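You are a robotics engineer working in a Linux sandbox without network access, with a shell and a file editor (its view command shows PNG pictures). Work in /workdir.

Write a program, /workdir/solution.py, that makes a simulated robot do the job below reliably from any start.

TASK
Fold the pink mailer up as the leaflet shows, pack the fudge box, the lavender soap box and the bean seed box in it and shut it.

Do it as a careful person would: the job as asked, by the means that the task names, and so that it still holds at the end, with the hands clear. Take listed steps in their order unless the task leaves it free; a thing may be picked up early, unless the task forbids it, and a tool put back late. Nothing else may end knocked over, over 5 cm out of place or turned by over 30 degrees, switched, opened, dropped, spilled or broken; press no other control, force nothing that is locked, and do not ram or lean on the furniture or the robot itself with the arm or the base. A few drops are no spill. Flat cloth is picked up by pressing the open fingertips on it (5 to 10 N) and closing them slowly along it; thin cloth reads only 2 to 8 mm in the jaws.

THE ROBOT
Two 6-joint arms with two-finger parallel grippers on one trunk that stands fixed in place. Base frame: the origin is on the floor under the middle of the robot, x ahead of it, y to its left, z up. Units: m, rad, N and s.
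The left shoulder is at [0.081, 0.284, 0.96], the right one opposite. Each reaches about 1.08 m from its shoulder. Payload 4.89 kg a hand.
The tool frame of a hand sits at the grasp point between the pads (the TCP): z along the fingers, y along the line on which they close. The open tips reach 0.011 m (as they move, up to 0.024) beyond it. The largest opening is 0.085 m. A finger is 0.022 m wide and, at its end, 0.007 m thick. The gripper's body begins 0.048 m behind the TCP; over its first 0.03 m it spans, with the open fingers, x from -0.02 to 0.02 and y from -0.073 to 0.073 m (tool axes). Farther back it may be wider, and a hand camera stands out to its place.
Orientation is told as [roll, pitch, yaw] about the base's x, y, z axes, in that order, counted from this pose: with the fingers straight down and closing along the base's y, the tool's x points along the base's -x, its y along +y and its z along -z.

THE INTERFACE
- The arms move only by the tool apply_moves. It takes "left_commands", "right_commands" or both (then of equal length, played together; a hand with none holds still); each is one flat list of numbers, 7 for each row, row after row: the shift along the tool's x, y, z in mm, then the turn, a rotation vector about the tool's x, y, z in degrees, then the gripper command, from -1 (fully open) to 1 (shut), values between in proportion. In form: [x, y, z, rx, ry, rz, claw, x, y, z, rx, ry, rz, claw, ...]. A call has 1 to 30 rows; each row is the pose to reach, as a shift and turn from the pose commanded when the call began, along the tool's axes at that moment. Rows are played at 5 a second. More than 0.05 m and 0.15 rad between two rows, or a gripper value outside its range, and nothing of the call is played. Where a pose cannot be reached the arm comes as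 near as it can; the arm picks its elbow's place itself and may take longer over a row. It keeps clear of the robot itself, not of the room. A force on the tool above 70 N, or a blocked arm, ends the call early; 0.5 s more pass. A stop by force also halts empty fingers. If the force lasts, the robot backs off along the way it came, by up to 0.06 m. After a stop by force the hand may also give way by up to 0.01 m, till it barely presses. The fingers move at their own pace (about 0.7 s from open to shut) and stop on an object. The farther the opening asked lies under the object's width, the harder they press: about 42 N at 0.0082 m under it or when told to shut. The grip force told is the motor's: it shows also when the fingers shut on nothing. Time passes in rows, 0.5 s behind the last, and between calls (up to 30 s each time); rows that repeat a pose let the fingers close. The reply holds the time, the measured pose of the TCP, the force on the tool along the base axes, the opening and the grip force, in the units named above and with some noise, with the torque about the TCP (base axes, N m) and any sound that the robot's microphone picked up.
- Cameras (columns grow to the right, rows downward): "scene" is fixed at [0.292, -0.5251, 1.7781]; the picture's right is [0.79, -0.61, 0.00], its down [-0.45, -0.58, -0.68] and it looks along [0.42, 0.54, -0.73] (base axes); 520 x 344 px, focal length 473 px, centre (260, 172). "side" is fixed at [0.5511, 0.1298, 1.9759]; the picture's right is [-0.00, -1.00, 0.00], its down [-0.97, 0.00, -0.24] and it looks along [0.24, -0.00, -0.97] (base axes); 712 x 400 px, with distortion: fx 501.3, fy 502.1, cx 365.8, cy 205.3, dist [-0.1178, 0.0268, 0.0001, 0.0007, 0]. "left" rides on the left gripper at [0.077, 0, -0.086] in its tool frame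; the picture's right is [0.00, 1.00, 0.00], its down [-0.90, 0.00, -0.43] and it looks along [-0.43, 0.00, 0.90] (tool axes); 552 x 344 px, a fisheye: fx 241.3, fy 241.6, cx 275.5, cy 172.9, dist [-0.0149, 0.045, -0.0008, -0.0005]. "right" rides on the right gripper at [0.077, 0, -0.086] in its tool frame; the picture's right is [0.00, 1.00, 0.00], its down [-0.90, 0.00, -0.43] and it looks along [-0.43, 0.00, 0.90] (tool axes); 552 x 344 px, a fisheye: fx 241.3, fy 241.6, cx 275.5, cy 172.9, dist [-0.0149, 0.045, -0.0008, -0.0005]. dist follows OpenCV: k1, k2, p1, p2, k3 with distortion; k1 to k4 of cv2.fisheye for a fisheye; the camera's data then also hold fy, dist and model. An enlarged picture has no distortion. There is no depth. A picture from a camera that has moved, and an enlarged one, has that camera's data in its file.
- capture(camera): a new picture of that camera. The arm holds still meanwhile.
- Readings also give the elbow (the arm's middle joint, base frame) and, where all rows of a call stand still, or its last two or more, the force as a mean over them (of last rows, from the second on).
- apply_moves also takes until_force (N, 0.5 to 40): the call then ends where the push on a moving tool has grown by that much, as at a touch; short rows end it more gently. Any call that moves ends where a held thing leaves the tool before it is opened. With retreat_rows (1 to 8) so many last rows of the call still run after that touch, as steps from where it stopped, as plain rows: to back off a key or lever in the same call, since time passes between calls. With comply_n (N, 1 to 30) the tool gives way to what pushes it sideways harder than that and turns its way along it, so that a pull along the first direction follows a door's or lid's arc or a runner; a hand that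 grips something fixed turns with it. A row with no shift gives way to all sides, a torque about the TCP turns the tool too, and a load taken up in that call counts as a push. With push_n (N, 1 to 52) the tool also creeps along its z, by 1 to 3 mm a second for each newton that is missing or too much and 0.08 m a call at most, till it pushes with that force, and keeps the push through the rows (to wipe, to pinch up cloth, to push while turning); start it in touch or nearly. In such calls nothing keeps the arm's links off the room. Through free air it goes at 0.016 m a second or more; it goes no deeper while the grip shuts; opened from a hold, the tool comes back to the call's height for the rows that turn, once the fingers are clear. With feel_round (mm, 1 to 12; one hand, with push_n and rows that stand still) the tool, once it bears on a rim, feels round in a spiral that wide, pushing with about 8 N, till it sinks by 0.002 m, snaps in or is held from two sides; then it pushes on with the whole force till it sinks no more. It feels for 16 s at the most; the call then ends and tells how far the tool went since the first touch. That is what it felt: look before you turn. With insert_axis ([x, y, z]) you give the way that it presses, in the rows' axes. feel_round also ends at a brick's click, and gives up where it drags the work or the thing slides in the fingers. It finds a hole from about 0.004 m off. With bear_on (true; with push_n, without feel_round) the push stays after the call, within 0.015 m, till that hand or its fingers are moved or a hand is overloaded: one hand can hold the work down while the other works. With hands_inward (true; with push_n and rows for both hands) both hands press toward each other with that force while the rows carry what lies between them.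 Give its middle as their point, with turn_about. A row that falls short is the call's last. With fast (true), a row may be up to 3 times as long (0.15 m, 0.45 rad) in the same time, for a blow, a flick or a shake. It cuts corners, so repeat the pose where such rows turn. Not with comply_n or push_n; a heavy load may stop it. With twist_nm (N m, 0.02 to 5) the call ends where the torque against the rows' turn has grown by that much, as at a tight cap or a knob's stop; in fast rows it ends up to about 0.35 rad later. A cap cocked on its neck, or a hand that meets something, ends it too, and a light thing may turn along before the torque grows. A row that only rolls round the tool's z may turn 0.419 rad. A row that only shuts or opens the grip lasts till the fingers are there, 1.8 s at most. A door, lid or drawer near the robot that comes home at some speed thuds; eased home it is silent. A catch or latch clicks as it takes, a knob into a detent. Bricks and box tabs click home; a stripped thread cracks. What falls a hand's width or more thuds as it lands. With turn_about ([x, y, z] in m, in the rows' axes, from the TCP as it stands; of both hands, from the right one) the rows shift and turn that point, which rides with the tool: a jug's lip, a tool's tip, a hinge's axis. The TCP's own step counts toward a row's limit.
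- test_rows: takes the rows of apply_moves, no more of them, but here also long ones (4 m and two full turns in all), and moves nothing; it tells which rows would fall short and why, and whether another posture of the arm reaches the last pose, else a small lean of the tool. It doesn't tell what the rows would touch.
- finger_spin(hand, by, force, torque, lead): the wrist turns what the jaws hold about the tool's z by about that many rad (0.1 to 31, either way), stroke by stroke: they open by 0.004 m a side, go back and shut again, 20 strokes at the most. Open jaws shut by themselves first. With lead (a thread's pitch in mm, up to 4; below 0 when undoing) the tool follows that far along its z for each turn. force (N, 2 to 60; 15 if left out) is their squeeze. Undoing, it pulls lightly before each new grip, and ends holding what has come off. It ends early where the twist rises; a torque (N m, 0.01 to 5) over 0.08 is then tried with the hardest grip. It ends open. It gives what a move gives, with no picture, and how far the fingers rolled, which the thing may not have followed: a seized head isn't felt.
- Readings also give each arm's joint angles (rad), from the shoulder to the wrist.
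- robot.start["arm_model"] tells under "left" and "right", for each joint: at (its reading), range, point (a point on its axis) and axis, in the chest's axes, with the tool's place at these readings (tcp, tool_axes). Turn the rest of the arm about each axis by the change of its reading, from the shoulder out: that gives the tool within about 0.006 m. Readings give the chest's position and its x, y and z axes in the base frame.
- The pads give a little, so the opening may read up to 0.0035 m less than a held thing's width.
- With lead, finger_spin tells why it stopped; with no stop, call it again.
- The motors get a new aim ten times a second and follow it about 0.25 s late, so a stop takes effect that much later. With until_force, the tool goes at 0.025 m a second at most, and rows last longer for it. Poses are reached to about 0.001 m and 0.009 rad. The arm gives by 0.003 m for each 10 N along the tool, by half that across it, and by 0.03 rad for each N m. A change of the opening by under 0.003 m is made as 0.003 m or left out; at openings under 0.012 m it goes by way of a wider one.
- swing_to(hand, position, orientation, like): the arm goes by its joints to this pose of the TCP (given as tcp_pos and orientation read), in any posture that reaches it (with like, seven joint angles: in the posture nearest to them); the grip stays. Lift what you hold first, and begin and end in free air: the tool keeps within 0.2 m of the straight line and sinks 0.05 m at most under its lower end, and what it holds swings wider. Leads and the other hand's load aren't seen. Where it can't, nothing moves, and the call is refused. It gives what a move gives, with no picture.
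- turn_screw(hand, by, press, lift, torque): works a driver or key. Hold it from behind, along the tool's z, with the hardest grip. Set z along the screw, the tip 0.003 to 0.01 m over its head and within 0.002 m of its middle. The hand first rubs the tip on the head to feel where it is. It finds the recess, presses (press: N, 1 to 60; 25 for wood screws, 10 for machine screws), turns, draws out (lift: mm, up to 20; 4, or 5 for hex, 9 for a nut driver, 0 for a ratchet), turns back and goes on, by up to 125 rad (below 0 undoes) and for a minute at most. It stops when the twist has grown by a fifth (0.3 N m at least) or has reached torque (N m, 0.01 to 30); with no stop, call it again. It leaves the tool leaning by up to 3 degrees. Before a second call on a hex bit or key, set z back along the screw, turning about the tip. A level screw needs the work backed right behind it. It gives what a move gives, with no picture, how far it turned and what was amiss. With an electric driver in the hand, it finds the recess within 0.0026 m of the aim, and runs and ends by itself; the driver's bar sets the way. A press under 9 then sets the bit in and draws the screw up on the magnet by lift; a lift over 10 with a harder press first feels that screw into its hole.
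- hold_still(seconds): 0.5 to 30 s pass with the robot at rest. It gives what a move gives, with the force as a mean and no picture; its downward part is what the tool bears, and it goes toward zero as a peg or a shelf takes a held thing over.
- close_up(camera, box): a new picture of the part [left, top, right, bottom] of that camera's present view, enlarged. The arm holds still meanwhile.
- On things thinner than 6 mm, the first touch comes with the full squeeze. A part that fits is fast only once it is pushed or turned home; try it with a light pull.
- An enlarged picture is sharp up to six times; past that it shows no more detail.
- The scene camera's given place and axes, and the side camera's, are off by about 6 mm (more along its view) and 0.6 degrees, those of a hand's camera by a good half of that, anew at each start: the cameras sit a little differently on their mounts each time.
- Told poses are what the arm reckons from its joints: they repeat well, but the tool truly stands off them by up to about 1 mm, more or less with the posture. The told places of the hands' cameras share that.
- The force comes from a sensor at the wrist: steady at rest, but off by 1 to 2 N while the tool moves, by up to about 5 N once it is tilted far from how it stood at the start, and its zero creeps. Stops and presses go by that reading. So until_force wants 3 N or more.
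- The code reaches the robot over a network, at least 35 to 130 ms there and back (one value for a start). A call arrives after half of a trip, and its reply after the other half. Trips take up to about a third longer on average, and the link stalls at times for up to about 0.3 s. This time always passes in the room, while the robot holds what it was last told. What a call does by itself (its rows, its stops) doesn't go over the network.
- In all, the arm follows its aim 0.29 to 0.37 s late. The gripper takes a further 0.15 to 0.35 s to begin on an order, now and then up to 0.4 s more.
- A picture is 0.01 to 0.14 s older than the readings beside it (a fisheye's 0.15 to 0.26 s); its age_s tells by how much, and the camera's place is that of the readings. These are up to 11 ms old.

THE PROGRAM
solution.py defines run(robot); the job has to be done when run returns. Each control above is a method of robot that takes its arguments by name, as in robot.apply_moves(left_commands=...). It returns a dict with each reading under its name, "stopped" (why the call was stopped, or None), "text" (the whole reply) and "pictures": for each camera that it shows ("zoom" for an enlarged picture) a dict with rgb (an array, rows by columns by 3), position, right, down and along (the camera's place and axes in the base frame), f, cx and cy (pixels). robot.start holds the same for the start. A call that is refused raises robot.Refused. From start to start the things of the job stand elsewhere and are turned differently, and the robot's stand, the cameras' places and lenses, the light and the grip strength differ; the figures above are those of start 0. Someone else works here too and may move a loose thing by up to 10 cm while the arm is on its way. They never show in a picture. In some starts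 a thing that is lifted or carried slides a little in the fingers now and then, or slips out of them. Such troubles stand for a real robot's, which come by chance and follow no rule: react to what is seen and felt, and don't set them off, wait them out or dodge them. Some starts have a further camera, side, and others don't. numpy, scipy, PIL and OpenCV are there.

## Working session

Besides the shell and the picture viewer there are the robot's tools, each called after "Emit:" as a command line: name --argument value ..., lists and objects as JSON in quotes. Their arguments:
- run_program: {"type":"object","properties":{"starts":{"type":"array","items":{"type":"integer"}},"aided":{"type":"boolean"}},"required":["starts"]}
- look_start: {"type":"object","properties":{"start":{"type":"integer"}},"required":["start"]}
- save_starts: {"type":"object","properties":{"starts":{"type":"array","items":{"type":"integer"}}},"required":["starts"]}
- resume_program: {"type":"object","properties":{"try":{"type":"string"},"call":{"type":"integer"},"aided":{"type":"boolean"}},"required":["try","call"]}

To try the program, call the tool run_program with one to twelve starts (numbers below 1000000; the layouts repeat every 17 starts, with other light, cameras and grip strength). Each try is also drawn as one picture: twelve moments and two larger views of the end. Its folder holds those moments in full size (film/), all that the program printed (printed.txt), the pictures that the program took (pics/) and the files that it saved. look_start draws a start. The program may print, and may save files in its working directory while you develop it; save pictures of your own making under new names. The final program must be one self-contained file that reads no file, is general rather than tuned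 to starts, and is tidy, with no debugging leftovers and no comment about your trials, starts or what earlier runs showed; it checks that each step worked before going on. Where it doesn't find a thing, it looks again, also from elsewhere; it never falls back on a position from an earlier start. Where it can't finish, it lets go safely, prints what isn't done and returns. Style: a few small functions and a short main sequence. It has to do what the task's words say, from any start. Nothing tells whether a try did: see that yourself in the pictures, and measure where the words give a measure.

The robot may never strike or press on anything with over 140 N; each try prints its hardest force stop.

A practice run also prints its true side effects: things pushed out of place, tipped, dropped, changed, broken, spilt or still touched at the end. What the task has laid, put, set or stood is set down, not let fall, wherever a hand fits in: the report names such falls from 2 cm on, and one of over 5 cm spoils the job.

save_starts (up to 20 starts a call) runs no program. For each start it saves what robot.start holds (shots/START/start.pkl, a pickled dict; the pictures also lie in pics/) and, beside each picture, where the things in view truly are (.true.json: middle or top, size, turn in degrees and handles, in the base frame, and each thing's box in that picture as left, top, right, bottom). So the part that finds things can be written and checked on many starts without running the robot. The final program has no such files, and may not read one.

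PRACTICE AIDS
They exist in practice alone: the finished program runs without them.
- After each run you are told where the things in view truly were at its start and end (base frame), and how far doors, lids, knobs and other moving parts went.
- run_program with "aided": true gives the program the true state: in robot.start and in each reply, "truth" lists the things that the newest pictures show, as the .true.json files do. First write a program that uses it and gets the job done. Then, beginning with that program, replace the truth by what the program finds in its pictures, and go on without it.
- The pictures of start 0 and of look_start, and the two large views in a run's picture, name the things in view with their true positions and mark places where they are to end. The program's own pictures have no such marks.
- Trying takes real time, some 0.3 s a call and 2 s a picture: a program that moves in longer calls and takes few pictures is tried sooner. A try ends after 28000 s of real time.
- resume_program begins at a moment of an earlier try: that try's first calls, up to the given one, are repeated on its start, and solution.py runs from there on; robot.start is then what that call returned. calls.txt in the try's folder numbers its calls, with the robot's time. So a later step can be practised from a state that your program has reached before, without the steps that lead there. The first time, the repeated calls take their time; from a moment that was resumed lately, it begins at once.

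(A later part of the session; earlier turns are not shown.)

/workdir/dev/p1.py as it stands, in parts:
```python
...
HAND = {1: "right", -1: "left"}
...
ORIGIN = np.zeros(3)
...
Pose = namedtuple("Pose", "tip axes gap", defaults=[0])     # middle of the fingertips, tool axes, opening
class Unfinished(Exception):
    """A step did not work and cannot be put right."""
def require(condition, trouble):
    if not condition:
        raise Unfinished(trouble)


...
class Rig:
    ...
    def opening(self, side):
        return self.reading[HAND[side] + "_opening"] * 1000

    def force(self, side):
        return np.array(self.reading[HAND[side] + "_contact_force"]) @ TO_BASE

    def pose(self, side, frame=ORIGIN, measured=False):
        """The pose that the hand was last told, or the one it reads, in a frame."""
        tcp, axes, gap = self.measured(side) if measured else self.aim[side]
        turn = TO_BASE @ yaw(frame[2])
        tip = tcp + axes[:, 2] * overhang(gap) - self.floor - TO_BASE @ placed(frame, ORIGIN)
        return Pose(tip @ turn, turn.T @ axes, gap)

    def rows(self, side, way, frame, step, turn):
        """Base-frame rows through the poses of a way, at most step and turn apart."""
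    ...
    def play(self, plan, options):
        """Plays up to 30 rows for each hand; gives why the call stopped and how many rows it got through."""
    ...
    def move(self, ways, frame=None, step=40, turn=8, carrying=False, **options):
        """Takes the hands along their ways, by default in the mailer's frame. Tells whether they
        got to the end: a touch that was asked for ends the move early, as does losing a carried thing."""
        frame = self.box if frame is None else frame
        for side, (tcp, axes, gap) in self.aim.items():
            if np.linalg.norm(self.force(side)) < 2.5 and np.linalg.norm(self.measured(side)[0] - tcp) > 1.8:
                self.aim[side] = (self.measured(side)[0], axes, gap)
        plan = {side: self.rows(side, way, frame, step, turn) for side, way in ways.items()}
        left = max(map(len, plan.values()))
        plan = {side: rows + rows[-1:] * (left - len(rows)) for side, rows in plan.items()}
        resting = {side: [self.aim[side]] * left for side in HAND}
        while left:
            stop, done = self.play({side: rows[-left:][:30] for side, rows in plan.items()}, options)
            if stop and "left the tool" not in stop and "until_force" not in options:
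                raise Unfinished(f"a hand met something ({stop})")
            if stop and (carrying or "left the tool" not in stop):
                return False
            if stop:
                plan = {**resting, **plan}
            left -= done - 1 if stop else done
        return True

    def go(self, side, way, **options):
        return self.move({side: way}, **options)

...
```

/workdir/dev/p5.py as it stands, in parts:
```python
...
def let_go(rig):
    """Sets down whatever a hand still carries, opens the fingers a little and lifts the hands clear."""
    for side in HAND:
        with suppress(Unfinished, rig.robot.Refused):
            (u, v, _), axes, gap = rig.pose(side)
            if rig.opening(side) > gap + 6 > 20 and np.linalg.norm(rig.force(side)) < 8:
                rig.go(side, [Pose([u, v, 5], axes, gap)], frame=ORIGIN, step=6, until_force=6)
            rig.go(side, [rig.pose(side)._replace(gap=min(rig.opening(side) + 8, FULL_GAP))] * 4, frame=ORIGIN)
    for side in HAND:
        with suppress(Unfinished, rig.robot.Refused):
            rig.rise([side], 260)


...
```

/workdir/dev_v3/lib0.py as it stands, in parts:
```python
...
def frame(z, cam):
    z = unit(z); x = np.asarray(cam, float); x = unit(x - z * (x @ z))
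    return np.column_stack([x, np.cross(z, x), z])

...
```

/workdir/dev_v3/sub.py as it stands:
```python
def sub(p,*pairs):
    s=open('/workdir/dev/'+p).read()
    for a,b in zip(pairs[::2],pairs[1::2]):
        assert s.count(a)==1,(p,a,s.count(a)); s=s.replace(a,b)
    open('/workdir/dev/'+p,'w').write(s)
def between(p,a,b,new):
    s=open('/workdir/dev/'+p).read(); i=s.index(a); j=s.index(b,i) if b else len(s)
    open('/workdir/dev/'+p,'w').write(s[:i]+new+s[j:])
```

Emit:
resume_program --try "048_start111" --call 96 --aided true

```text
start 111: the program ran to its end; ended at 382 s after 78 calls; force stops 0; side effects: gift mailer right side is still touched; gift mailer right inner is still touched; gift mailer left side is still touched; gift mailer left inner is still touched; picture: runs/054_start111/film.png
truly, at the start (base frame, m): pink mailer middle [0.746, -0.017, 0.741], turned -111.0 degrees; fudge box middle [0.798, 0.297, 0.749], turned 103.0 degrees; pink mailer inside top [0.749, -0.018, 0.743], turned -111.0 degrees; lavender soap box middle [0.878, -0.399, 0.749], turned -107.0 degrees; bean seed box middle [0.7, -0.398, 0.749], turned -130.0 degrees; pink mailer left front ear middle [0.71, 0.124, 0.741], turned to -0.0 degrees (shut 90.0, open 0.0); pink mailer front wall middle [0.666, 0.014, 0.741], turned to 0.0 degrees (shut 90.0, open 0.0); pink mailer right inner wall middle [0.674, -0.203, 0.741], turned to 0.0 degrees (shut 90.0, open 0.0); pink mailer right wall top middle [0.686, -0.171, 0.741], turned to 0.0 degrees (shut 90.0, open 0.0); pink mailer left outer wall middle [0.792, 0.104, 0.741], turned to -0.0 degrees (shut 90.0, open 0.0); pink mailer left wall top middle [0.805, 0.137, 0.741], turned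 to 0.0 degrees (shut 90.0, open 0.0); pink mailer right back ear middle [0.781, -0.158, 0.741], turned to 0.0 degrees (shut 90.0, open 0.0); pink mailer right outer wall middle [0.699, -0.138, 0.741], turned to -0.0 degrees (shut 90.0, open 0.0); pink mailer right front ear middle [0.624, -0.097, 0.741], turned to -0.0 degrees (shut 90.0, open 0.0); pink mailer left inner wall middle [0.817, 0.169, 0.741], turned to 0.0 degrees (shut 90.0, open 0.0); pink mailer right lid wing middle [0.864, -0.181, 0.741], turned to 0.0 degrees (shut 90.0, open 0.0)
truly, at the end (base frame, m): pink mailer middle [0.606, 0.015, 0.741], turned -90.0 degrees; fudge box middle [0.83, 0.341, 0.749], turned 103.0 degrees; pink mailer inside top [0.61, 0.015, 0.743], turned -90.0 degrees; lavender soap box middle [0.878, -0.399, 0.749], turned -107.0 degrees; bean seed box middle [0.7, -0.398, 0.749], turned -130.0 degrees; pink mailer right outer wall middle [0.607, -0.083, 0.773], turned to 89.7 degrees (shut 90.0, open 0.0); pink mailer left outer wall middle [0.605, 0.113, 0.773], turned to 90.0 degrees (shut 90.0, open 0.0); pink mailer right inner wall middle [0.607, -0.077, 0.775], turned to 99.2 degrees (shut 90.0, open 0.0); pink mailer left inner wall middle [0.605, 0.107, 0.775], turned to 99.8 degrees (shut 90.0, open 0.0); pink mailer left front ear middle [0.574, 0.11, 0.772], turned to 89.5 degrees (shut 90.0, open 0.0); pink mailer right front ear middle [0.576, -0.08, 0.772], turned to 89.5 degrees (shut 90.0, open 0.0); pink mailer left wall top middle [0.605, 0.11, 0.805], turned to 80.6 degrees (shut 90.0, open 0.0); pink mailer right wall top middle [0.607, -0.08, 0.805], turned to 81.2 degrees (shut 90.0, open 0.0); pink mailer right back ear middle [0.638, -0.08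, 0.772], turned to 89.5 degrees (shut 90.0, open 0.0); pink mailer left back ear middle [0.636, 0.11, 0.772], turned to 89.5 degrees (shut 90.0, open 0.0); pink mailer front wall middle [0.551, 0.015, 0.773], turned to 88.7 degrees (shut 90.0, open 0.0)
truly, parts that move: pink mailer left front ear turns from 90 (shut) to 0 (open) degrees: -0 at the start, -5.4 to 154.7 on the way, 89.5 at the end; pink mailer front wall turns from 90 (shut) to 0 (open) degrees: 0 at the start, 0 to 92.1 on the way, 88.7 at the end; pink mailer right inner wall turns from 90 (shut) to 0 (open) degrees: 0 at the start, 0 to 109.4 on the way, 99.2 at the end; pink mailer right wall top turns from 90 (shut) to 0 (open) degrees: 0 at the start, 0 to 98.3 on the way, 81.2 at the end; pink mailer left outer wall turns from 90 (shut) to 0 (open) degrees: -0 at the start, -0 to 90.4 on the way, 90 at the end; pink mailer left wall top turns from 90 (shut) to 0 (open) degrees: 0 at the start, 0 to 99.5 on the way, 80.6 at the end; pink mailer right back ear turns from 90 (shut) to 0 (open) degrees: 0 at the start, -12 to 153.8 on the way, 89.5 at the end; pink mailer right outer wall turns from 90 (shut) to 0 (open) degrees: -0 at the start, -0 to 90.4 on the way, 89.7 at the end
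```

```bash
cd /workdir; dev/rs 054; dev/lg 054 "fold:70[79]|straighten_walls:78[34]|raise_side" 220 | sed -E 's/F\[[^]]*\]//g' | head -40
```

```text
054_start111 | R du=-1.3 dv=+5.0 BW=86,86 FW=85,86 WT=70,98,98,71 IW=12,27,60,109 | L du=-1.3 dv=+8.0 BW=88,88 FW=88,88 WT=71,100,99,72 IW=11,25,59,109
== runs/054_start111
#100 fold:707<fold_ear_pair t=210 | l [-60.8 32.3 16.4]  | r [27.4 5.2 4.]  op73.7 | box[-1.1 2.8 0.4] LFE=-5 RFE=-5 LBE=154 RBE=-12 FW=85 BW=79
#102 fold:709<fold_ear_pair t=215 | l [-121.5 21.9 18.]  | r [27.4 5.4 4.]  op73.7 | box[-1.1 2.8 0.4] LFE=-5 RFE=-5 RBE=-12 FW=85 BW=77
#105 fold:707<fold_ear_pair t=224 | l [-65.6 -26.4 17.3]  | r [27.2 5.9 4.]  op73.7 | box[-1.1 2.8 0.4] LFE=155 RFE=-5 RBE=-12 FW=79 BW=77
#107 fold:709<fold_ear_pair t=229 | l [-121.2 -21.5 17.7]  | r [27.2 6. 4.]  op73.7 | box[-1.1 2.8 0.4] RFE=-5 RBE=-12 FW=79 BW=77
#115 fold:707<fold_ear_pair t=249 | l [-27.6 4.9 4.7]  op72.8 | r [61.2 33.5 16.3]  | box[-1.1 2.8 0.4] LFE=87 RFE=-5 RBE=154 FW=79 BW=77
#117 fold:709<fold_ear_pair t=254 | l [-27.5 5. 4.7]  op72.8 | r [122.6 21.9 16.7]  | box[-1.1 2.8 0.4] LFE=87 RFE=-5 FW=79 BW=77
#120 fold:707<fold_ear_pair t=263 | l [-27.3 5.1 4.4]  op73.7 | r [66.9 -26.3 16.7]  | box[-1.1 3.8 0.4] LFE=87 RFE=153 FW=80 BW=77
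#122 fold:709<fold_ear_pair t=268 | l [-27.3 5.2 4.4]  op73.7 | r [122. -21.5 17.3]  | box[-1.1 3.8 0.4] LFE=87 FW=80 BW=77
#132 straighten_walls:783<fold_ears t=291 | l [-27. 5.4 4.5]  op73.7 | r [79.6 -61.3 48.5]  | box[-0.1 3.8 0.4] LFE=87 FW=92 BW=87
#133 straighten_walls:784<fold_ears t=292 | l [-27. 5.4 4.5]  op73.7 | r [150.2 -94.7 80.8]  | box[-0.1 3.8 0.4] LFE=87 FW=85 BW=87
#145 raise_side:807 t=311 | l [-99.5 -8. 2.1]  op73.7 | r [201.1 -40.4 -30.8]  | box[-0.3 2. 0.3] LFE=87 FW=85 BW=87
#146 fold:707<raise_side t=315 | l [-99.6 -6.5 2.4]  op73.7 | r [124.1 -41.4 104.9]  | box[-1.3 5. 1.3] RIW=4 LFE=87 RFE=87 RWT=5 FW=85 BW=86 ROW=77
#147 fold:708<raise_side t=317 | l [-99.6 -6.5 2.4]  op73.7 | box[-1.3 6. 1.3] RIW=4 LFE=87 RFE=87 RWT=5 FW=85 BW=86 ROW=77
#148 fold:709<raise_side t=320 | l [-99.6 -6.5 2.4]  op73.7 | r [239.7 -91.2 61.]  | box[-1.3 6. 1.3] LFE=87 RFE=87 FW=85 BW=86 ROW=77
#149 raise_side:810 t=323 | l [-99.5 -6.4 2.4]  op73.7 | r [206.5 -1. 38.]  | box[-1.3 6. 1.3] LFE=87 RFE=87 FW=85 BW=86 ROW=37
#150 raise_side:811 t=328 | l [-99.6 -6.4 2.4]  op73.7 | r [113.1 -0.4 113.]  | box[-1.3 5. 1.3] RIW=4 LFE=87 RWT=5 FW=85 BW=86 ROW=85
#161 raise_side:807 t=350 | l [-200.5 -34.9 -35.7]  | r [94.5 -0.2 5.9]  op9.3 | box[-1.3 7. 0.3] RIW=99 LFE=87 RWT=81 FW=88 BW=88 ROW=90
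#162 fold:707<raise_side t=355 | l [-125. -35.3 104.6]  | box[-1.3 11. -1.7] RIW=99 LIW=4 LWT=5 RWT=81 LOW=76 FW=88 BW=88 ROW=90
#163 fold:708<raise_side t=356 | box[-1.3 10. -1.7] RIW=99 LIW=4 LWT=5 RWT=81 LOW=76 FW=88 BW=88 ROW=90
#164 fold:709<raise_side t=359 | l [-239.7 -90. 60.]  | box[-1.3 8. -0.7] RIW=99 RWT=81 LOW=76 FW=88 BW=88 ROW=90
#165 raise_side:810 t=363 | l [-206.2 -0.6 36.7]  | r [94. 0.3 5.7]  op9.6 | box[-1.3 8. -0.7] RIW=99 RWT=81 LOW=36 FW=88 BW=88 ROW=90
#166 raise_side:811 t=366 | l [-113.7 0.2 113.9]  | r [94.1 0.4 5.6]  op9.3 | box[-1.3 8. -0.7] RIW=99 LIW=4 LWT=5 RWT=81 LOW=85 FW=88 BW=88 ROW=90
```

```bash
cd /workdir; for f in runs/04[3-8]*/log.txt; do echo -n "$(basename $(dirname $f)) "; grep -E "fold:[0-9]+<raise_side" $f | sed -n '2p;5p' | sed -E 's/.*(box\[[^]]*\])/\1/' | sed -E 's/ (L|R)(IW|WT|FE|BE)=[-0-9]+//g; s/ [FB]W=[0-9]+//g' | tr '\n' ' '; echo; done | grep box | head -50
```

```text
045_start36 box[-0.1  2.8  0.4] ROW=81 box[-1.1  5.8 -0.6] LOW=80 ROW=90 
045_start42 box[1.  3.5 0.4] ROW=81 box[-0.   4.5 -0.6] ROW=90 LOW=80 
045_start43 box[-0.   2.8  0.8] ROW=81 box[-1.   5.8 -1.2] ROW=90 LOW=80 
045_start47 box[0.9 5.7 1.4] ROW=78 box[-0.1 10.7 -1.6] LOW=76 ROW=90 
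045_start59 box[0.2 2.2 0.6] ROW=80 box[-0.8  6.2 -1.4] ROW=90 LOW=80 
045_start63 box[-0.5  3.5  1.3] ROW=80 box[-1.5  7.5 -1.7] LOW=77 ROW=90 
045_start66 box[0.3 3.6 0.7] ROW=81 box[-1.7  6.6 -0.3] ROW=90 LOW=80 
045_start71 box[-0.4  2.3  1. ] ROW=77 box[-0.4  7.3 -2. ] LOW=77 ROW=90 
045_start77 box[-0.2  2.7 -0.1] ROW=80 box[-0.2  5.7 -1.1] ROW=90 LOW=80 
045_start80 box[0.8 2.5 1. ] ROW=81 box[-0.2  7.5 -1. ] LOW=77 ROW=90 
045_start88 box[0.1 4.  1.4] ROW=79 box[ 0.1  7.  -1.6] ROW=90 LOW=80 
045_start92 box[0.4 2.7 0.4] ROW=81 box[-0.6  8.7 -1.6] LOW=77 ROW=90 
048_start105 box[-1.5  3.2  1.1] ROW=76 box[-1.5  5.2  0.1] LOW=80 ROW=90 
048_start110 box[-0.4  1.9  0.5] ROW=80 
048_start111 box[-0.4  5.8  1.3] ROW=77 
```

```bash
cd /workdir; grep -ho "STOP row [0-9]* ([a-z]* hand): .\{0,50\}" runs/04[0-9]*/log.txt | sed -E 's/row [0-9]+/row N/; s/[0-9.]+ N/X N/; s/LEFT.*/LEFT/' | sort | uniq -c | sort -rn | head; grep -h "STOP" runs/0[3-5][0-9]*/log.txt | grep -v "hand)" | grep -v PRINT | cut -c1-250 | head -5
cd dev; python3 - <<'E'
from sub import *
sub('p1.py','''        """Takes the hands along their ways, by default in the mailer's frame. Tells whether they
        got to the end: a touch that was asked for ends the move early, as does losing a carried thing."""''',
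'''        """Takes the hands along their ways, by default in the mailer's frame. Tells whether they
        got to the end: a touch that was asked for ends the move early, as does losing a carried thing.
        A resting hand that is jolted out of its hold takes it up again."""''',
'''        resting = {side: [self.aim[side]] * left for side in HAND}
        while left:
            stop, done = self.play({side: rows[-left:][:30] for side, rows in plan.items()}, options)
            if stop and "left the tool" not in stop and "until_force" not in options:
                raise Unfinished(f"a hand met something ({stop})")
            if stop and (carrying or "left the tool" not in stop):
                return False
            if stop:
                plan = {**resting, **plan}
            left -= done - 1 if stop else done
        return True
''','''        resting, jolts = {side: [self.aim[side]] * left for side in HAND}, 0
        while left:
            stop, done = self.play({side: rows[-left:][:30] for side, rows in plan.items()}, options)
            left -= done - 1 if stop else done
            if stop:
                lost, moving = "left the tool" in stop, any(f"({HAND[side]} hand)" in stop for side in ways)
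                if moving and (carrying if lost else "until_force" in options):
                    return False
                jolts += not lost
                require(lost or not moving and jolts < 3, f"a hand met something ({stop})")
                plan = {**resting, **plan}
        return True
''')
sub('p5.py','''    """Sets down whatever a hand still carries, opens the fingers a little and lifts the hands clear."""''',
'''    """Stops pressing, sets down whatever a hand still carries, opens the fingers a little and lifts the hands."""''',
'''            if rig.opening(side) > gap + 6 > 20 and np.linalg.norm(rig.force(side)) < 8:
                rig.go(''','''            if np.linalg.norm(rig.force(side)) > 8:
                rig.go(side, [Pose(rig.pose(side, measured=True).tip + 4 * Z, axes, gap)], frame=ORIGIN, step=6)
            elif rig.opening(side) > gap + 6 > 20:
                rig.go(''')
E
grep -n "stopped" -r ../runs/053_start111/printed.txt | cut -c1-200; grep -h "until\|grown\|touch" ../runs/045_start36/log.txt | cut -c1-260 | head -4; grep -h "feel:" ../runs/045_start36/log.txt | cut -c1-260 | head
```

```text
     96 STOP row N (left hand): LEFT
     55 STOP row N (right hand): the force on the tool changed by as much as was as
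     34 STOP row N (right hand): LEFT
     31 STOP row N (left hand): the force on the tool changed by as much as was as
      1 STOP row N (left hand): the force on the tool passed its limit at X N (th
1:STOPPED a hand met something (stopped in row 10 (left hand): the force on the tool passed its limit at 70 N (the readings are from after the stop); the commanded pose is now the measured one)
#14 feel:472<feel_table t=18 | r [-463.2 -339.7   29.7] F[-0.5  0.6  0.9] | box[-0.8  0.2  0.5] 
#15 feel:473<feel_table t=20 | r [-463.5 -339.3   -0.3] F[-1.2  0.2  1.6] STOP row 10 (right hand): the force on the tool changed by as much as was asked; the commanded pose now lies on the row's line, as far along as  | box[-0.8  0.2  0.5] 
#16 feel:475<feel_table t=22 | r [-463.8 -339.   139.9] F[-1.1  0.2  0. ] | box[-0.8  0.2  0.5] 
#17 feel:472<feel_table t=26 | l [322.8 160.8  30.9] F[0.3 0.3 0.4] | box[-0.8  0.2  0.5] 
#18 feel:473<feel_table t=28 | l [322.5 160.9  -0.6] F[-0.1 -0.2  0.7] STOP row 10 (left hand): the force on the tool changed by as much as was asked; the commanded pose now lies on the row's line, as far along as t | box[-0.8  0.2  0.5] 
#19 feel:475<feel_table t=30 | l [322.1 161.  140.6] F[0.5 0.1 0.3] | box[-0.8  0.2  0.5] 
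#20 feel:472<feel_table t=33 | l [  5.6 452.1 -12.2] F[ 0.1 -0.1  0.4] | box[-0.8  0.2  0.5] 
#21 feel:473<feel_table t=37 | l [ 48.9 412.2 -13.1] F[ 0.4 -0.7 -0.8] STOP row 17 (left hand): the force on the tool changed by as much as was asked; the commanded pose now lies on the row's line, as far along as t | box[-0.8  0.2  0.5] 
#22 feel:475<feel_table t=39 | l [  5.6 452.8  97.2] F[-0.3  0.4 -0.5] | box[-0.8  0.2  0.5] 
```

```bash
cd /workdir; cp -r dev dev_v4; dev/all dbg.py; python3 -c "import solution"
```

```text
(no output)
```

Emit:
run_program --starts '[207,212,213,216,217,218,219,220,205,209,210,214]' --aided true

```text
start 207: the program ran to its end; ended at 788 s after 370 calls; force stops 0; side effects: none; picture: runs/055_start207/film.png
truly, at the start (base frame, m): pink mailer middle [0.796, 0.007, 0.741], turned 83.0 degrees; fudge box middle [0.794, 0.326, 0.749], turned -117.0 degrees; pink mailer inside top [0.792, 0.008, 0.743], turned 83.0 degrees; lavender soap box middle [0.971, -0.239, 0.749], turned -95.0 degrees; bean seed box middle [0.724, -0.289, 0.749], turned 96.0 degrees; pink mailer right lid wing middle [0.64, 0.136, 0.741], turned to 0.0 degrees (shut 90.0, open 0.0); pink mailer right inner wall middle [0.819, 0.205, 0.741], turned to 0.0 degrees (shut 90.0, open 0.0); pink mailer right back ear middle [0.726, 0.135, 0.741], turned to 0.0 degrees (shut 90.0, open 0.0); pink mailer right wall top middle [0.815, 0.171, 0.741], turned to 0.0 degrees (shut 90.0, open 0.0); pink mailer right outer wall middle [0.811, 0.136, 0.741], turned to -0.0 degrees (shut 90.0, open 0.0); pink mailer left inner wall middle [0.774, -0.191, 0.741], turned to 0.0 degrees (shut 90.0, open 0.0); pink mailer left wall top middle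 [0.778, -0.157, 0.741], turned to 0.0 degrees (shut 90.0, open 0.0); pink mailer lid middle [0.628, 0.027, 0.741], turned to -0.0 degrees (shut 90.0, open 0.0); pink mailer right front ear middle [0.894, 0.116, 0.741], turned to -0.0 degrees (shut 90.0, open 0.0); pink mailer back wall middle [0.711, 0.017, 0.741], turned to -0.0 degrees (shut 90.0, open 0.0); pink mailer tuck flap middle [0.548, 0.036, 0.741], turned to -0.0 degrees (shut 90.0, open 0.0)
truly, at the end (base frame, m): pink mailer middle [0.706, 0.016, 0.741], turned -89.0 degrees; fudge box middle [0.705, 0.07, 0.752], turned -178.0 degrees; pink mailer inside top [0.71, 0.016, 0.743], turned -89.0 degrees; lavender soap box middle [0.702, -0.036, 0.752], turned 179.0 degrees; bean seed box middle [0.707, 0.017, 0.752], turned -180.0 degrees; pink mailer right wall top middle [0.707, -0.079, 0.805], turned to 81.4 degrees (shut 90.0, open 0.0); pink mailer left wall top middle [0.705, 0.111, 0.805], turned to 82.0 degrees (shut 90.0, open 0.0); pink mailer right outer wall middle [0.707, -0.083, 0.773], turned to 89.6 degrees (shut 90.0, open 0.0); pink mailer right front ear middle [0.677, -0.08, 0.772], turned to 89.5 degrees (shut 90.0, open 0.0); pink mailer left outer wall middle [0.705, 0.114, 0.773], turned to 89.6 degrees (shut 90.0, open 0.0); pink mailer left front ear middle [0.675, 0.111, 0.772], turned to 89.5 degrees (shut 90.0, open 0.0); pink mailer right inner wall middle [0.707, -0.076, 0.775], turned to 97.9 degrees (shut 90.0, open 0.0); pink mailer left inner wall middle [0.705, 0.107, 0.774], turned to 97.3 degrees (shut 90.0, open 0.0); pink mailer right lid wing middle [0.708, -0.067, 0.78], turned to 101.2 degrees (shut 90.0, open 0.0); pink mailer left lid wing middle [0.707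, 0.098, 0.779], turned to 100.6 degrees (shut 90.0, open 0.0); pink mailer right back ear middle [0.737, -0.079, 0.771], turned to 89.5 degrees (shut 90.0, open 0.0)
truly, parts that move: pink mailer right lid wing turns from 90 (shut) to 0 (open) degrees: 0 at the start, 0 to 172 on the way, 101.2 at the end; pink mailer right inner wall turns from 90 (shut) to 0 (open) degrees: 0 at the start, 0 to 109.4 on the way, 97.9 at the end; pink mailer right back ear turns from 90 (shut) to 0 (open) degrees: 0 at the start, -24.6 to 151.9 on the way, 89.5 at the end; pink mailer right wall top turns from 90 (shut) to 0 (open) degrees: 0 at the start, 0 to 97.1 on the way, 81.4 at the end; pink mailer right outer wall turns from 90 (shut) to 0 (open) degrees: -0 at the start, -0 to 90.4 on the way, 89.6 at the end; pink mailer left inner wall turns from 90 (shut) to 0 (open) degrees: 0 at the start, -0.2 to 108.2 on the way, 97.3 at the end; pink mailer left wall top turns from 90 (shut) to 0 (open) degrees: 0 at the start, -0.2 to 99.5 on the way, 82 at the end; pink mailer lid turns from 90 (shut) to 0 (open) degrees: -0 at the start, -46 to 91.3 on the way, 91.3 at the end

start 212: the program ran to its end; ended at 733 s after 342 calls; force stops 1, the hardest at 70 N; side effects: none; picture: runs/055_start212/film.png
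truly, at the start (base frame, m): pink mailer middle [0.778, -0.01, 0.741], turned 137.0 degrees; fudge box middle [0.734, 0.336, 0.749], turned 85.0 degrees; pink mailer inside top [0.775, -0.013, 0.743], turned 137.0 degrees; lavender soap box middle [0.728, -0.367, 0.749], turned 162.0 degrees; bean seed box middle [0.975, -0.235, 0.749], turned -51.0 degrees; pink mailer tuck flap middle [0.608, -0.193, 0.741], turned to -0.0 degrees (shut 90.0, open 0.0); pink mailer left lid wing middle [0.743, -0.209, 0.741], turned to 0.0 degrees (shut 90.0, open 0.0); pink mailer right inner wall middle [0.632, 0.126, 0.741], turned to 0.0 degrees (shut 90.0, open 0.0); pink mailer right wall top middle [0.657, 0.102, 0.741], turned to 0.0 degrees (shut 90.0, open 0.0); pink mailer lid middle [0.663, -0.134, 0.741], turned to -0.0 degrees (shut 90.0, open 0.0); pink mailer right outer wall middle [0.683, 0.079, 0.741], turned to -0.0 degrees (shut 90.0, open 0.0); pink mailer right front ear middle [0.749, 0.133, 0.741], turned to -0.0 degrees (shut 90.0, open 0.0); pink mailer right back ear middle [0.634, 0.009, 0.741], turned to 0.0 degrees (shut 90.0, open 0.0); pink mailer left back ear middle [0.808, -0.152, 0.741], turned to 0.0 degrees (shut 90.0, open 0.0); pink mailer back wall middle [0.72, -0.073, 0.741], turned to -0.0 degrees (shut 90.0, open 0.0); pink mailer right lid wing middle [0.582, -0.059, 0.741], turned to 0.0 degrees (shut 90.0, open 0.0)
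truly, at the end (base frame, m): pink mailer middle [0.709, 0.013, 0.741], turned -88.0 degrees; fudge box middle [0.709, 0.065, 0.752], turned 3.0 degrees; pink mailer inside top [0.713, 0.013, 0.743], turned -88.0 degrees; lavender soap box middle [0.712, -0.042, 0.752], turned -179.0 degrees; bean seed box middle [0.71, 0.012, 0.752], turned 2.0 degrees; pink mailer left wall top middle [0.705, 0.108, 0.805], turned to 81.0 degrees (shut 90.0, open 0.0); pink mailer right wall top middle [0.712, -0.082, 0.805], turned to 81.7 degrees (shut 90.0, open 0.0); pink mailer left outer wall middle [0.705, 0.111, 0.773], turned to 89.6 degrees (shut 90.0, open 0.0); pink mailer right outer wall middle [0.712, -0.086, 0.773], turned to 89.6 degrees (shut 90.0, open 0.0); pink mailer left front ear middle [0.675, 0.107, 0.772], turned to 89.5 degrees (shut 90.0, open 0.0); pink mailer right front ear middle [0.682, -0.083, 0.772], turned to 89.5 degrees (shut 90.0, open 0.0); pink mailer left inner wall middle [0.706, 0.104, 0.775], turned to 98.2 degrees (shut 90.0, open 0.0); pink mailer right inner wall middle [0.712, -0.079, 0.775], turned to 97.6 degrees (shut 90.0, open 0.0); pink mailer left lid wing middle [0.707, 0.095, 0.78], turned to 101.5 degrees (shut 90.0, open 0.0); pink mailer right lid wing middle [0.713, -0.07, 0.78], turned to 101.4 degrees (shut 90.0, open 0.0); pink mailer left back ear middle [0.735, 0.109, 0.771], turned to 89.5 degrees (shut 90.0, open 0.0)
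truly, parts that move: pink mailer tuck flap turns from 90 (shut) to 0 (open) degrees: -0 at the start, -0 to 115.2 on the way, 88.9 at the end; pink mailer left lid wing turns from 90 (shut) to 0 (open) degrees: 0 at the start, 0 to 172 on the way, 101.5 at the end; pink mailer right inner wall turns from 90 (shut) to 0 (open) degrees: 0 at the start, -0.2 to 109.3 on the way, 97.6 at the end; pink mailer right wall top turns from 90 (shut) to 0 (open) degrees: 0 at the start, -0.3 to 98.1 on the way, 81.7 at the end; pink mailer lid turns from 90 (shut) to 0 (open) degrees: -0 at the start, -45.5 to 90.7 on the way, 90.7 at the end; pink mailer right outer wall turns from 90 (shut) to 0 (open) degrees: -0 at the start, -1.6 to 90.4 on the way, 89.6 at the end; pink mailer right front ear turns from 90 (shut) to 0 (open) degrees: -0 at the start, -14.9 to 152 on the way, 89.5 at the end; pink mailer right back ear turns from 90 (shut) to 0 (open) degrees: 0 at the start, -25.1 to 154.7 on the way, 89.5 at the end

start 213: the program ran to its end; ended at 678 s after 314 calls; force stops 0; side effects: none; picture: runs/055_start213/film.png
truly, at the start (base frame, m): pink mailer middle [0.746, -0.017, 0.741], turned -111.0 degrees; fudge box middle [0.798, 0.297, 0.749], turned 103.0 degrees; pink mailer inside top [0.749, -0.018, 0.743], turned -111.0 degrees; lavender soap box middle [0.878, -0.399, 0.749], turned -107.0 degrees; bean seed box middle [0.7, -0.398, 0.749], turned -130.0 degrees; pink mailer right inner wall middle [0.674, -0.203, 0.741], turned to 0.0 degrees (shut 90.0, open 0.0); pink mailer left front ear middle [0.71, 0.124, 0.741], turned to -0.0 degrees (shut 90.0, open 0.0); pink mailer front wall middle [0.666, 0.014, 0.741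], turned to 0.0 degrees (shut 90.0, open 0.0); pink mailer right wall top middle [0.686, -0.171, 0.741], turned to 0.0 degrees (shut 90.0, open 0.0); pink mailer right outer wall middle [0.699, -0.138, 0.741], turned to -0.0 degrees (shut 90.0, open 0.0); pink mailer right back ear middle [0.781, -0.158, 0.741], turned to 0.0 degrees (shut 90.0, open 0.0); pink mailer right lid wing middle [0.864, -0.181, 0.741], turned to 0.0 degrees (shut 90.0, open 0.0); pink mailer right front ear middle [0.624, -0.097, 0.741], turned to -0.0 degrees (shut 90.0, open 0.0); pink mailer left outer wall middle [0.792, 0.104, 0.741], turned to -0.0 degrees (shut 90.0, open 0.0); pink mailer left wall top middle [0.805, 0.137, 0.741], turned to 0.0 degrees (shut 90.0, open 0.0); pink mailer left inner wall middle [0.817, 0.169, 0.741], turned to 0.0 degrees (shut 90.0, open 0.0)
truly, at the end (base frame, m): pink mailer middle [0.658, 0.018, 0.741], turned -88.0 degrees; fudge box middle [0.657, 0.072, 0.752], turned -177.0 degrees; pink mailer inside top [0.662, 0.018, 0.743], turned -88.0 degrees; lavender soap box middle [0.658, -0.035, 0.752], turned -180.0 degrees; bean seed box middle [0.657, 0.019, 0.752], turned -178.0 degrees; pink mailer right wall top middle [0.661, -0.077, 0.805], turned to 81.7 degrees (shut 90.0, open 0.0); pink mailer left wall top middle [0.655, 0.113, 0.805], turned to 82.5 degrees (shut 90.0, open 0.0); pink mailer right outer wall middle [0.661, -0.081, 0.773], turned to 89.6 degrees (shut 90.0, open 0.0); pink mailer left outer wall middle [0.655, 0.116, 0.773], turned to 89.6 degrees (shut 90.0, open 0.0); pink mailer right front ear middle [0.63, -0.078, 0.772], turned to 89.5 degrees (shut 90.0, open 0.0); pink mailer left front ear middle [0.625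, 0.112, 0.772], turned to 89.5 degrees (shut 90.0, open 0.0); pink mailer right inner wall middle [0.661, -0.073, 0.775], turned to 97.6 degrees (shut 90.0, open 0.0); pink mailer left inner wall middle [0.655, 0.109, 0.774], turned to 96.8 degrees (shut 90.0, open 0.0); pink mailer right lid wing middle [0.662, -0.065, 0.78], turned to 101.2 degrees (shut 90.0, open 0.0); pink mailer left lid wing middle [0.656, 0.1, 0.78], turned to 101.2 degrees (shut 90.0, open 0.0); pink mailer right back ear middle [0.691, -0.076, 0.771], turned to 89.5 degrees (shut 90.0, open 0.0)
truly, parts that move: pink mailer right inner wall turns from 90 (shut) to 0 (open) degrees: 0 at the start, 0 to 109.2 on the way, 97.6 at the end; pink mailer left front ear turns from 90 (shut) to 0 (open) degrees: -0 at the start, -20.6 to 151.7 on the way, 89.5 at the end; pink mailer front wall turns from 90 (shut) to 0 (open) degrees: 0 at the start, -1.1 to 143.8 on the way, 89.3 at the end; pink mailer right wall top turns from 90 (shut) to 0 (open) degrees: 0 at the start, 0 to 98.2 on the way, 81.7 at the end; pink mailer right outer wall turns from 90 (shut) to 0 (open) degrees: -0 at the start, -0 to 90.4 on the way, 89.6 at the end; pink mailer right back ear turns from 90 (shut) to 0 (open) degrees: 0 at the start, -22.9 to 156.2 on the way, 89.5 at the end; pink mailer right lid wing turns from 90 (shut) to 0 (open) degrees: 0 at the start, 0 to 171.4 on the way, 101.2 at the end; pink mailer right front ear turns from 90 (shut) to 0 (open) degrees: -0 at the start, -20.6 to 153 on the way, 89.5 at the end

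start 216: the program ran to its end; ended at 679 s after 313 calls; force stops 0; side effects: none; picture: runs/055_start216/film.png
truly, at the start (base frame, m): pink mailer middle [0.754, -0.017, 0.741], turned -103.0 degrees; fudge box middle [0.946, 0.263, 0.749], turned -136.0 degrees; pink mailer inside top [0.758, -0.018, 0.743], turned -103.0 degrees; lavender soap box middle [0.959, -0.273, 0.749], turned -30.0 degrees; bean seed box middle [0.711, -0.418, 0.749], turned 158.0 degrees; pink mailer right inner wall middle [0.709, -0.211, 0.741], turned to 0.0 degrees (shut 90.0, open 0.0); pink mailer left front ear middle [0.699, 0.118, 0.741], turned to -0.0 degrees (shut 90.0, open 0.0); pink mailer right wall top middle [0.717, -0.178, 0.741], turned to 0.0 degrees (shut 90.0, open 0.0); pink mailer right front ear middle [0.645, -0.114, 0.741], turned to -0.0 degrees (shut 90.0, open 0.0); pink mailer front wall middle [0.671, 0.002, 0.741], turned to 0.0 degrees (shut 90.0, open 0.0); pink mailer right outer wall middle [0.725, -0.144, 0.741], turned to -0.0 degrees (shut 90.0, open 0.0); pink mailer left outer wall middle [0.783, 0.11, 0.741], turned to -0.0 degrees (shut 90.0, open 0.0); pink mailer left wall top middle [0.791, 0.144, 0.741], turned to 0.0 degrees (shut 90.0, open 0.0); pink mailer left inner wall middle [0.799, 0.177, 0.741], turned to 0.0 degrees (shut 90.0, open 0.0); pink mailer right back ear middle [0.809, -0.152, 0.741], turned to 0.0 degrees (shut 90.0, open 0.0); pink mailer left back ear middle [0.863, 0.08, 0.741], turned to 0.0 degrees (shut 90.0, open 0.0)
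truly, at the end (base frame, m): pink mailer middle [0.706, 0.014, 0.741], turned -90.0 degrees; fudge box middle [0.704, 0.067, 0.752], turned -179.0 degrees; pink mailer inside top [0.71, 0.014, 0.743], turned -90.0 degrees; lavender soap box middle [0.708, -0.039, 0.752], turned -1.0 degrees; bean seed box middle [0.709, 0.014, 0.752], turned 180.0 degrees; pink mailer left wall top middle [0.705, 0.109, 0.805], turned to 81.2 degrees (shut 90.0, open 0.0); pink mailer right wall top middle [0.707, -0.081, 0.805], turned to 81.6 degrees (shut 90.0, open 0.0); pink mailer left outer wall middle [0.705, 0.112, 0.773], turned to 89.6 degrees (shut 90.0, open 0.0); pink mailer right outer wall middle [0.707, -0.085, 0.773], turned to 89.6 degrees (shut 90.0, open 0.0); pink mailer left front ear middle [0.675, 0.109, 0.772], turned to 89.5 degrees (shut 90.0, open 0.0); pink mailer right front ear middle [0.676, -0.082, 0.772], turned to 89.5 degrees (shut 90.0, open 0.0); pink mailer left inner wall middle [0.705, 0.105, 0.775], turned to 98.1 degrees (shut 90.0, open 0.0); pink mailer right inner wall middle [0.706, -0.078, 0.775], turned to 97.7 degrees (shut 90.0, open 0.0); pink mailer left lid wing middle [0.706, 0.096, 0.78], turned to 101.6 degrees (shut 90.0, open 0.0); pink mailer right lid wing middle [0.707, -0.069, 0.78], turned to 101.2 degrees (shut 90.0, open 0.0); pink mailer left back ear middle [0.735, 0.109, 0.771], turned to 89.5 degrees (shut 90.0, open 0.0)
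truly, parts that move: pink mailer right inner wall turns from 90 (shut) to 0 (open) degrees: 0 at the start, 0 to 108.4 on the way, 97.7 at the end; pink mailer left front ear turns from 90 (shut) to 0 (open) degrees: -0 at the start, -16.3 to 154.3 on the way, 89.5 at the end; pink mailer right wall top turns from 90 (shut) to 0 (open) degrees: 0 at the start, 0 to 98.1 on the way, 81.6 at the end; pink mailer right front ear turns from 90 (shut) to 0 (open) degrees: -0 at the start, -16.3 to 154.8 on the way, 89.5 at the end; pink mailer front wall turns from 90 (shut) to 0 (open) degrees: 0 at the start, -1.1 to 142.3 on the way, 89.3 at the end; pink mailer right outer wall turns from 90 (shut) to 0 (open) degrees: -0 at the start, -0 to 90.4 on the way, 89.6 at the end; pink mailer left outer wall turns from 90 (shut) to 0 (open) degrees: -0 at the start, -0 to 90.4 on the way, 89.6 at the end; pink mailer left wall top turns from 90 (shut) to 0 (open) degrees: 0 at the start, 0 to 99.4 on the way, 81.2 at the end

start 217: the program ran to its end; ended at 715 s after 336 calls; force stops 0; side effects: none; picture: runs/055_start217/film.png
truly, at the start (base frame, m): pink mailer middle [0.799, -0.073, 0.741], turned 41.0 degrees; fudge box middle [0.736, 0.404, 0.749], turned 42.0 degrees; pink mailer inside top [0.797, -0.07, 0.743], turned 41.0 degrees; lavender soap box middle [0.765, -0.294, 0.749], turned -21.0 degrees; bean seed box middle [0.985, -0.315, 0.749], turned 162.0 degrees; pink mailer tuck flap middle [0.635, 0.115, 0.741], turned to -0.0 degrees (shut 90.0, open 0.0); pink mailer left inner wall middle [0.65, -0.204, 0.741], turned to 0.0 degrees (shut 90.0, open 0.0); pink mailer left lid wing middle [0.605, -0.018, 0.741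], turned to 0.0 degrees (shut 90.0, open 0.0); pink mailer lid middle [0.688, 0.054, 0.741], turned to -0.0 degrees (shut 90.0, open 0.0); pink mailer left wall top middle [0.675, -0.182, 0.741], turned to -0.0 degrees (shut 90.0, open 0.0); pink mailer left front ear middle [0.766, -0.215, 0.741], turned to -0.0 degrees (shut 90.0, open 0.0); pink mailer left outer wall middle [0.702, -0.159, 0.741], turned to -0.0 degrees (shut 90.0, open 0.0); pink mailer right lid wing middle [0.771, 0.127, 0.741], turned to 0.0 degrees (shut 90.0, open 0.0); pink mailer back wall middle [0.743, -0.009, 0.741], turned to -0.0 degrees (shut 90.0, open 0.0); pink mailer left back ear middle [0.655, -0.088, 0.741], turned to 0.0 degrees (shut 90.0, open 0.0); pink mailer right back ear middle [0.833, 0.068, 0.741], turned to 0.0 degrees (shut 90.0, open 0.0)
truly, at the end (base frame, m): pink mailer middle [0.707, 0.013, 0.741], turned -88.0 degrees; fudge box middle [0.705, 0.068, 0.752], turned 3.0 degrees; pink mailer inside top [0.711, 0.014, 0.743], turned -88.0 degrees; lavender soap box middle [0.711, -0.039, 0.752], turned 1.0 degrees; bean seed box middle [0.709, 0.015, 0.752], turned -178.0 degrees; pink mailer right wall top middle [0.71, -0.082, 0.805], turned to 81.7 degrees (shut 90.0, open 0.0); pink mailer left wall top middle [0.704, 0.109, 0.805], turned to 81.4 degrees (shut 90.0, open 0.0); pink mailer right outer wall middle [0.711, -0.085, 0.773], turned to 89.6 degrees (shut 90.0, open 0.0); pink mailer right front ear middle [0.68, -0.083, 0.772], turned to 89.5 degrees (shut 90.0, open 0.0); pink mailer left outer wall middle [0.704, 0.112, 0.773], turned to 89.6 degrees (shut 90.0, open 0.0); pink mailer left front ear middle [0.674, 0.108, 0.772], turned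 to 89.5 degrees (shut 90.0, open 0.0); pink mailer right inner wall middle [0.71, -0.078, 0.775], turned to 97.6 degrees (shut 90.0, open 0.0); pink mailer left inner wall middle [0.705, 0.105, 0.775], turned to 97.8 degrees (shut 90.0, open 0.0); pink mailer right lid wing middle [0.711, -0.069, 0.78], turned to 101.1 degrees (shut 90.0, open 0.0); pink mailer left lid wing middle [0.706, 0.096, 0.78], turned to 100.9 degrees (shut 90.0, open 0.0); pink mailer right back ear middle [0.74, -0.081, 0.771], turned to 89.5 degrees (shut 90.0, open 0.0)
truly, parts that move: pink mailer tuck flap turns from 90 (shut) to 0 (open) degrees: -0 at the start, -0 to 115.3 on the way, 88.8 at the end; pink mailer left inner wall turns from 90 (shut) to 0 (open) degrees: 0 at the start, -0.1 to 108.8 on the way, 97.8 at the end; pink mailer left lid wing turns from 90 (shut) to 0 (open) degrees: 0 at the start, 0 to 172 on the way, 100.9 at the end; pink mailer lid turns from 90 (shut) to 0 (open) degrees: -0 at the start, -45.7 to 90.8 on the way, 90.8 at the end; pink mailer left wall top turns from 90 (shut) to 0 (open) degrees: -0 at the start, -0.2 to 99.4 on the way, 81.4 at the end; pink mailer left front ear turns from 90 (shut) to 0 (open) degrees: -0 at the start, -17.1 to 153.3 on the way, 89.5 at the end; pink mailer left outer wall turns from 90 (shut) to 0 (open) degrees: -0 at the start, -1.4 to 90.4 on the way, 89.6 at the end; pink mailer right lid wing turns from 90 (shut) to 0 (open) degrees: 0 at the start, 0 to 172 on the way, 101.1 at the end

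start 218: the program ran to its end; ended at 714 s after 343 calls; force stops 0; side effects: none; picture: runs/055_start218/film.png
truly, at the start (base frame, m): pink mailer middle [0.746, -0.151, 0.741], turned -86.0 degrees; fudge box middle [0.852, 0.16, 0.749], turned -26.0 degrees; pink mailer inside top [0.75, -0.151, 0.743], turned -86.0 degrees; lavender soap box middle [0.858, -0.377, 0.749], turned -63.0 degrees; bean seed box middle [0.782, -0.487, 0.749], turned 134.0 degrees; pink mailer left inner wall middle [0.731, 0.048, 0.741], turned to 0.0 degrees (shut 90.0, open 0.0); pink mailer left wall top middle [0.733, 0.013, 0.741], turned to 0.0 degrees (shut 90.0, open 0.0); pink mailer left front ear middle [0.653, -0.039, 0.741], turned to -0.0 degrees (shut 90.0, open 0.0); pink mailer left outer wall middle [0.736, -0.021, 0.741], turned to -0.0 degrees (shut 90.0, open 0.0); pink mailer right front ear middle [0.671, -0.276, 0.741], turned to -0.0 degrees (shut 90.0, open 0.0); pink mailer left back ear middle [0.821, -0.026, 0.741], turned to 0.0 degrees (shut 90.0, open 0.0); pink mailer right inner wall middle [0.761, -0.349, 0.741], turned to 0.0 degrees (shut 90.0, open 0.0); pink mailer right wall top middle [0.759, -0.315, 0.741], turned to 0.0 degrees (shut 90.0, open 0.0); pink mailer right outer wall middle [0.756, -0.281, 0.741], turned to -0.0 degrees (shut 90.0, open 0.0); pink mailer front wall middle [0.661, -0.158, 0.741], turned to 0.0 degrees (shut 90.0, open 0.0); pink mailer left lid wing middle [0.907, -0.028, 0.741], turned to 0.0 degrees (shut 90.0, open 0.0)
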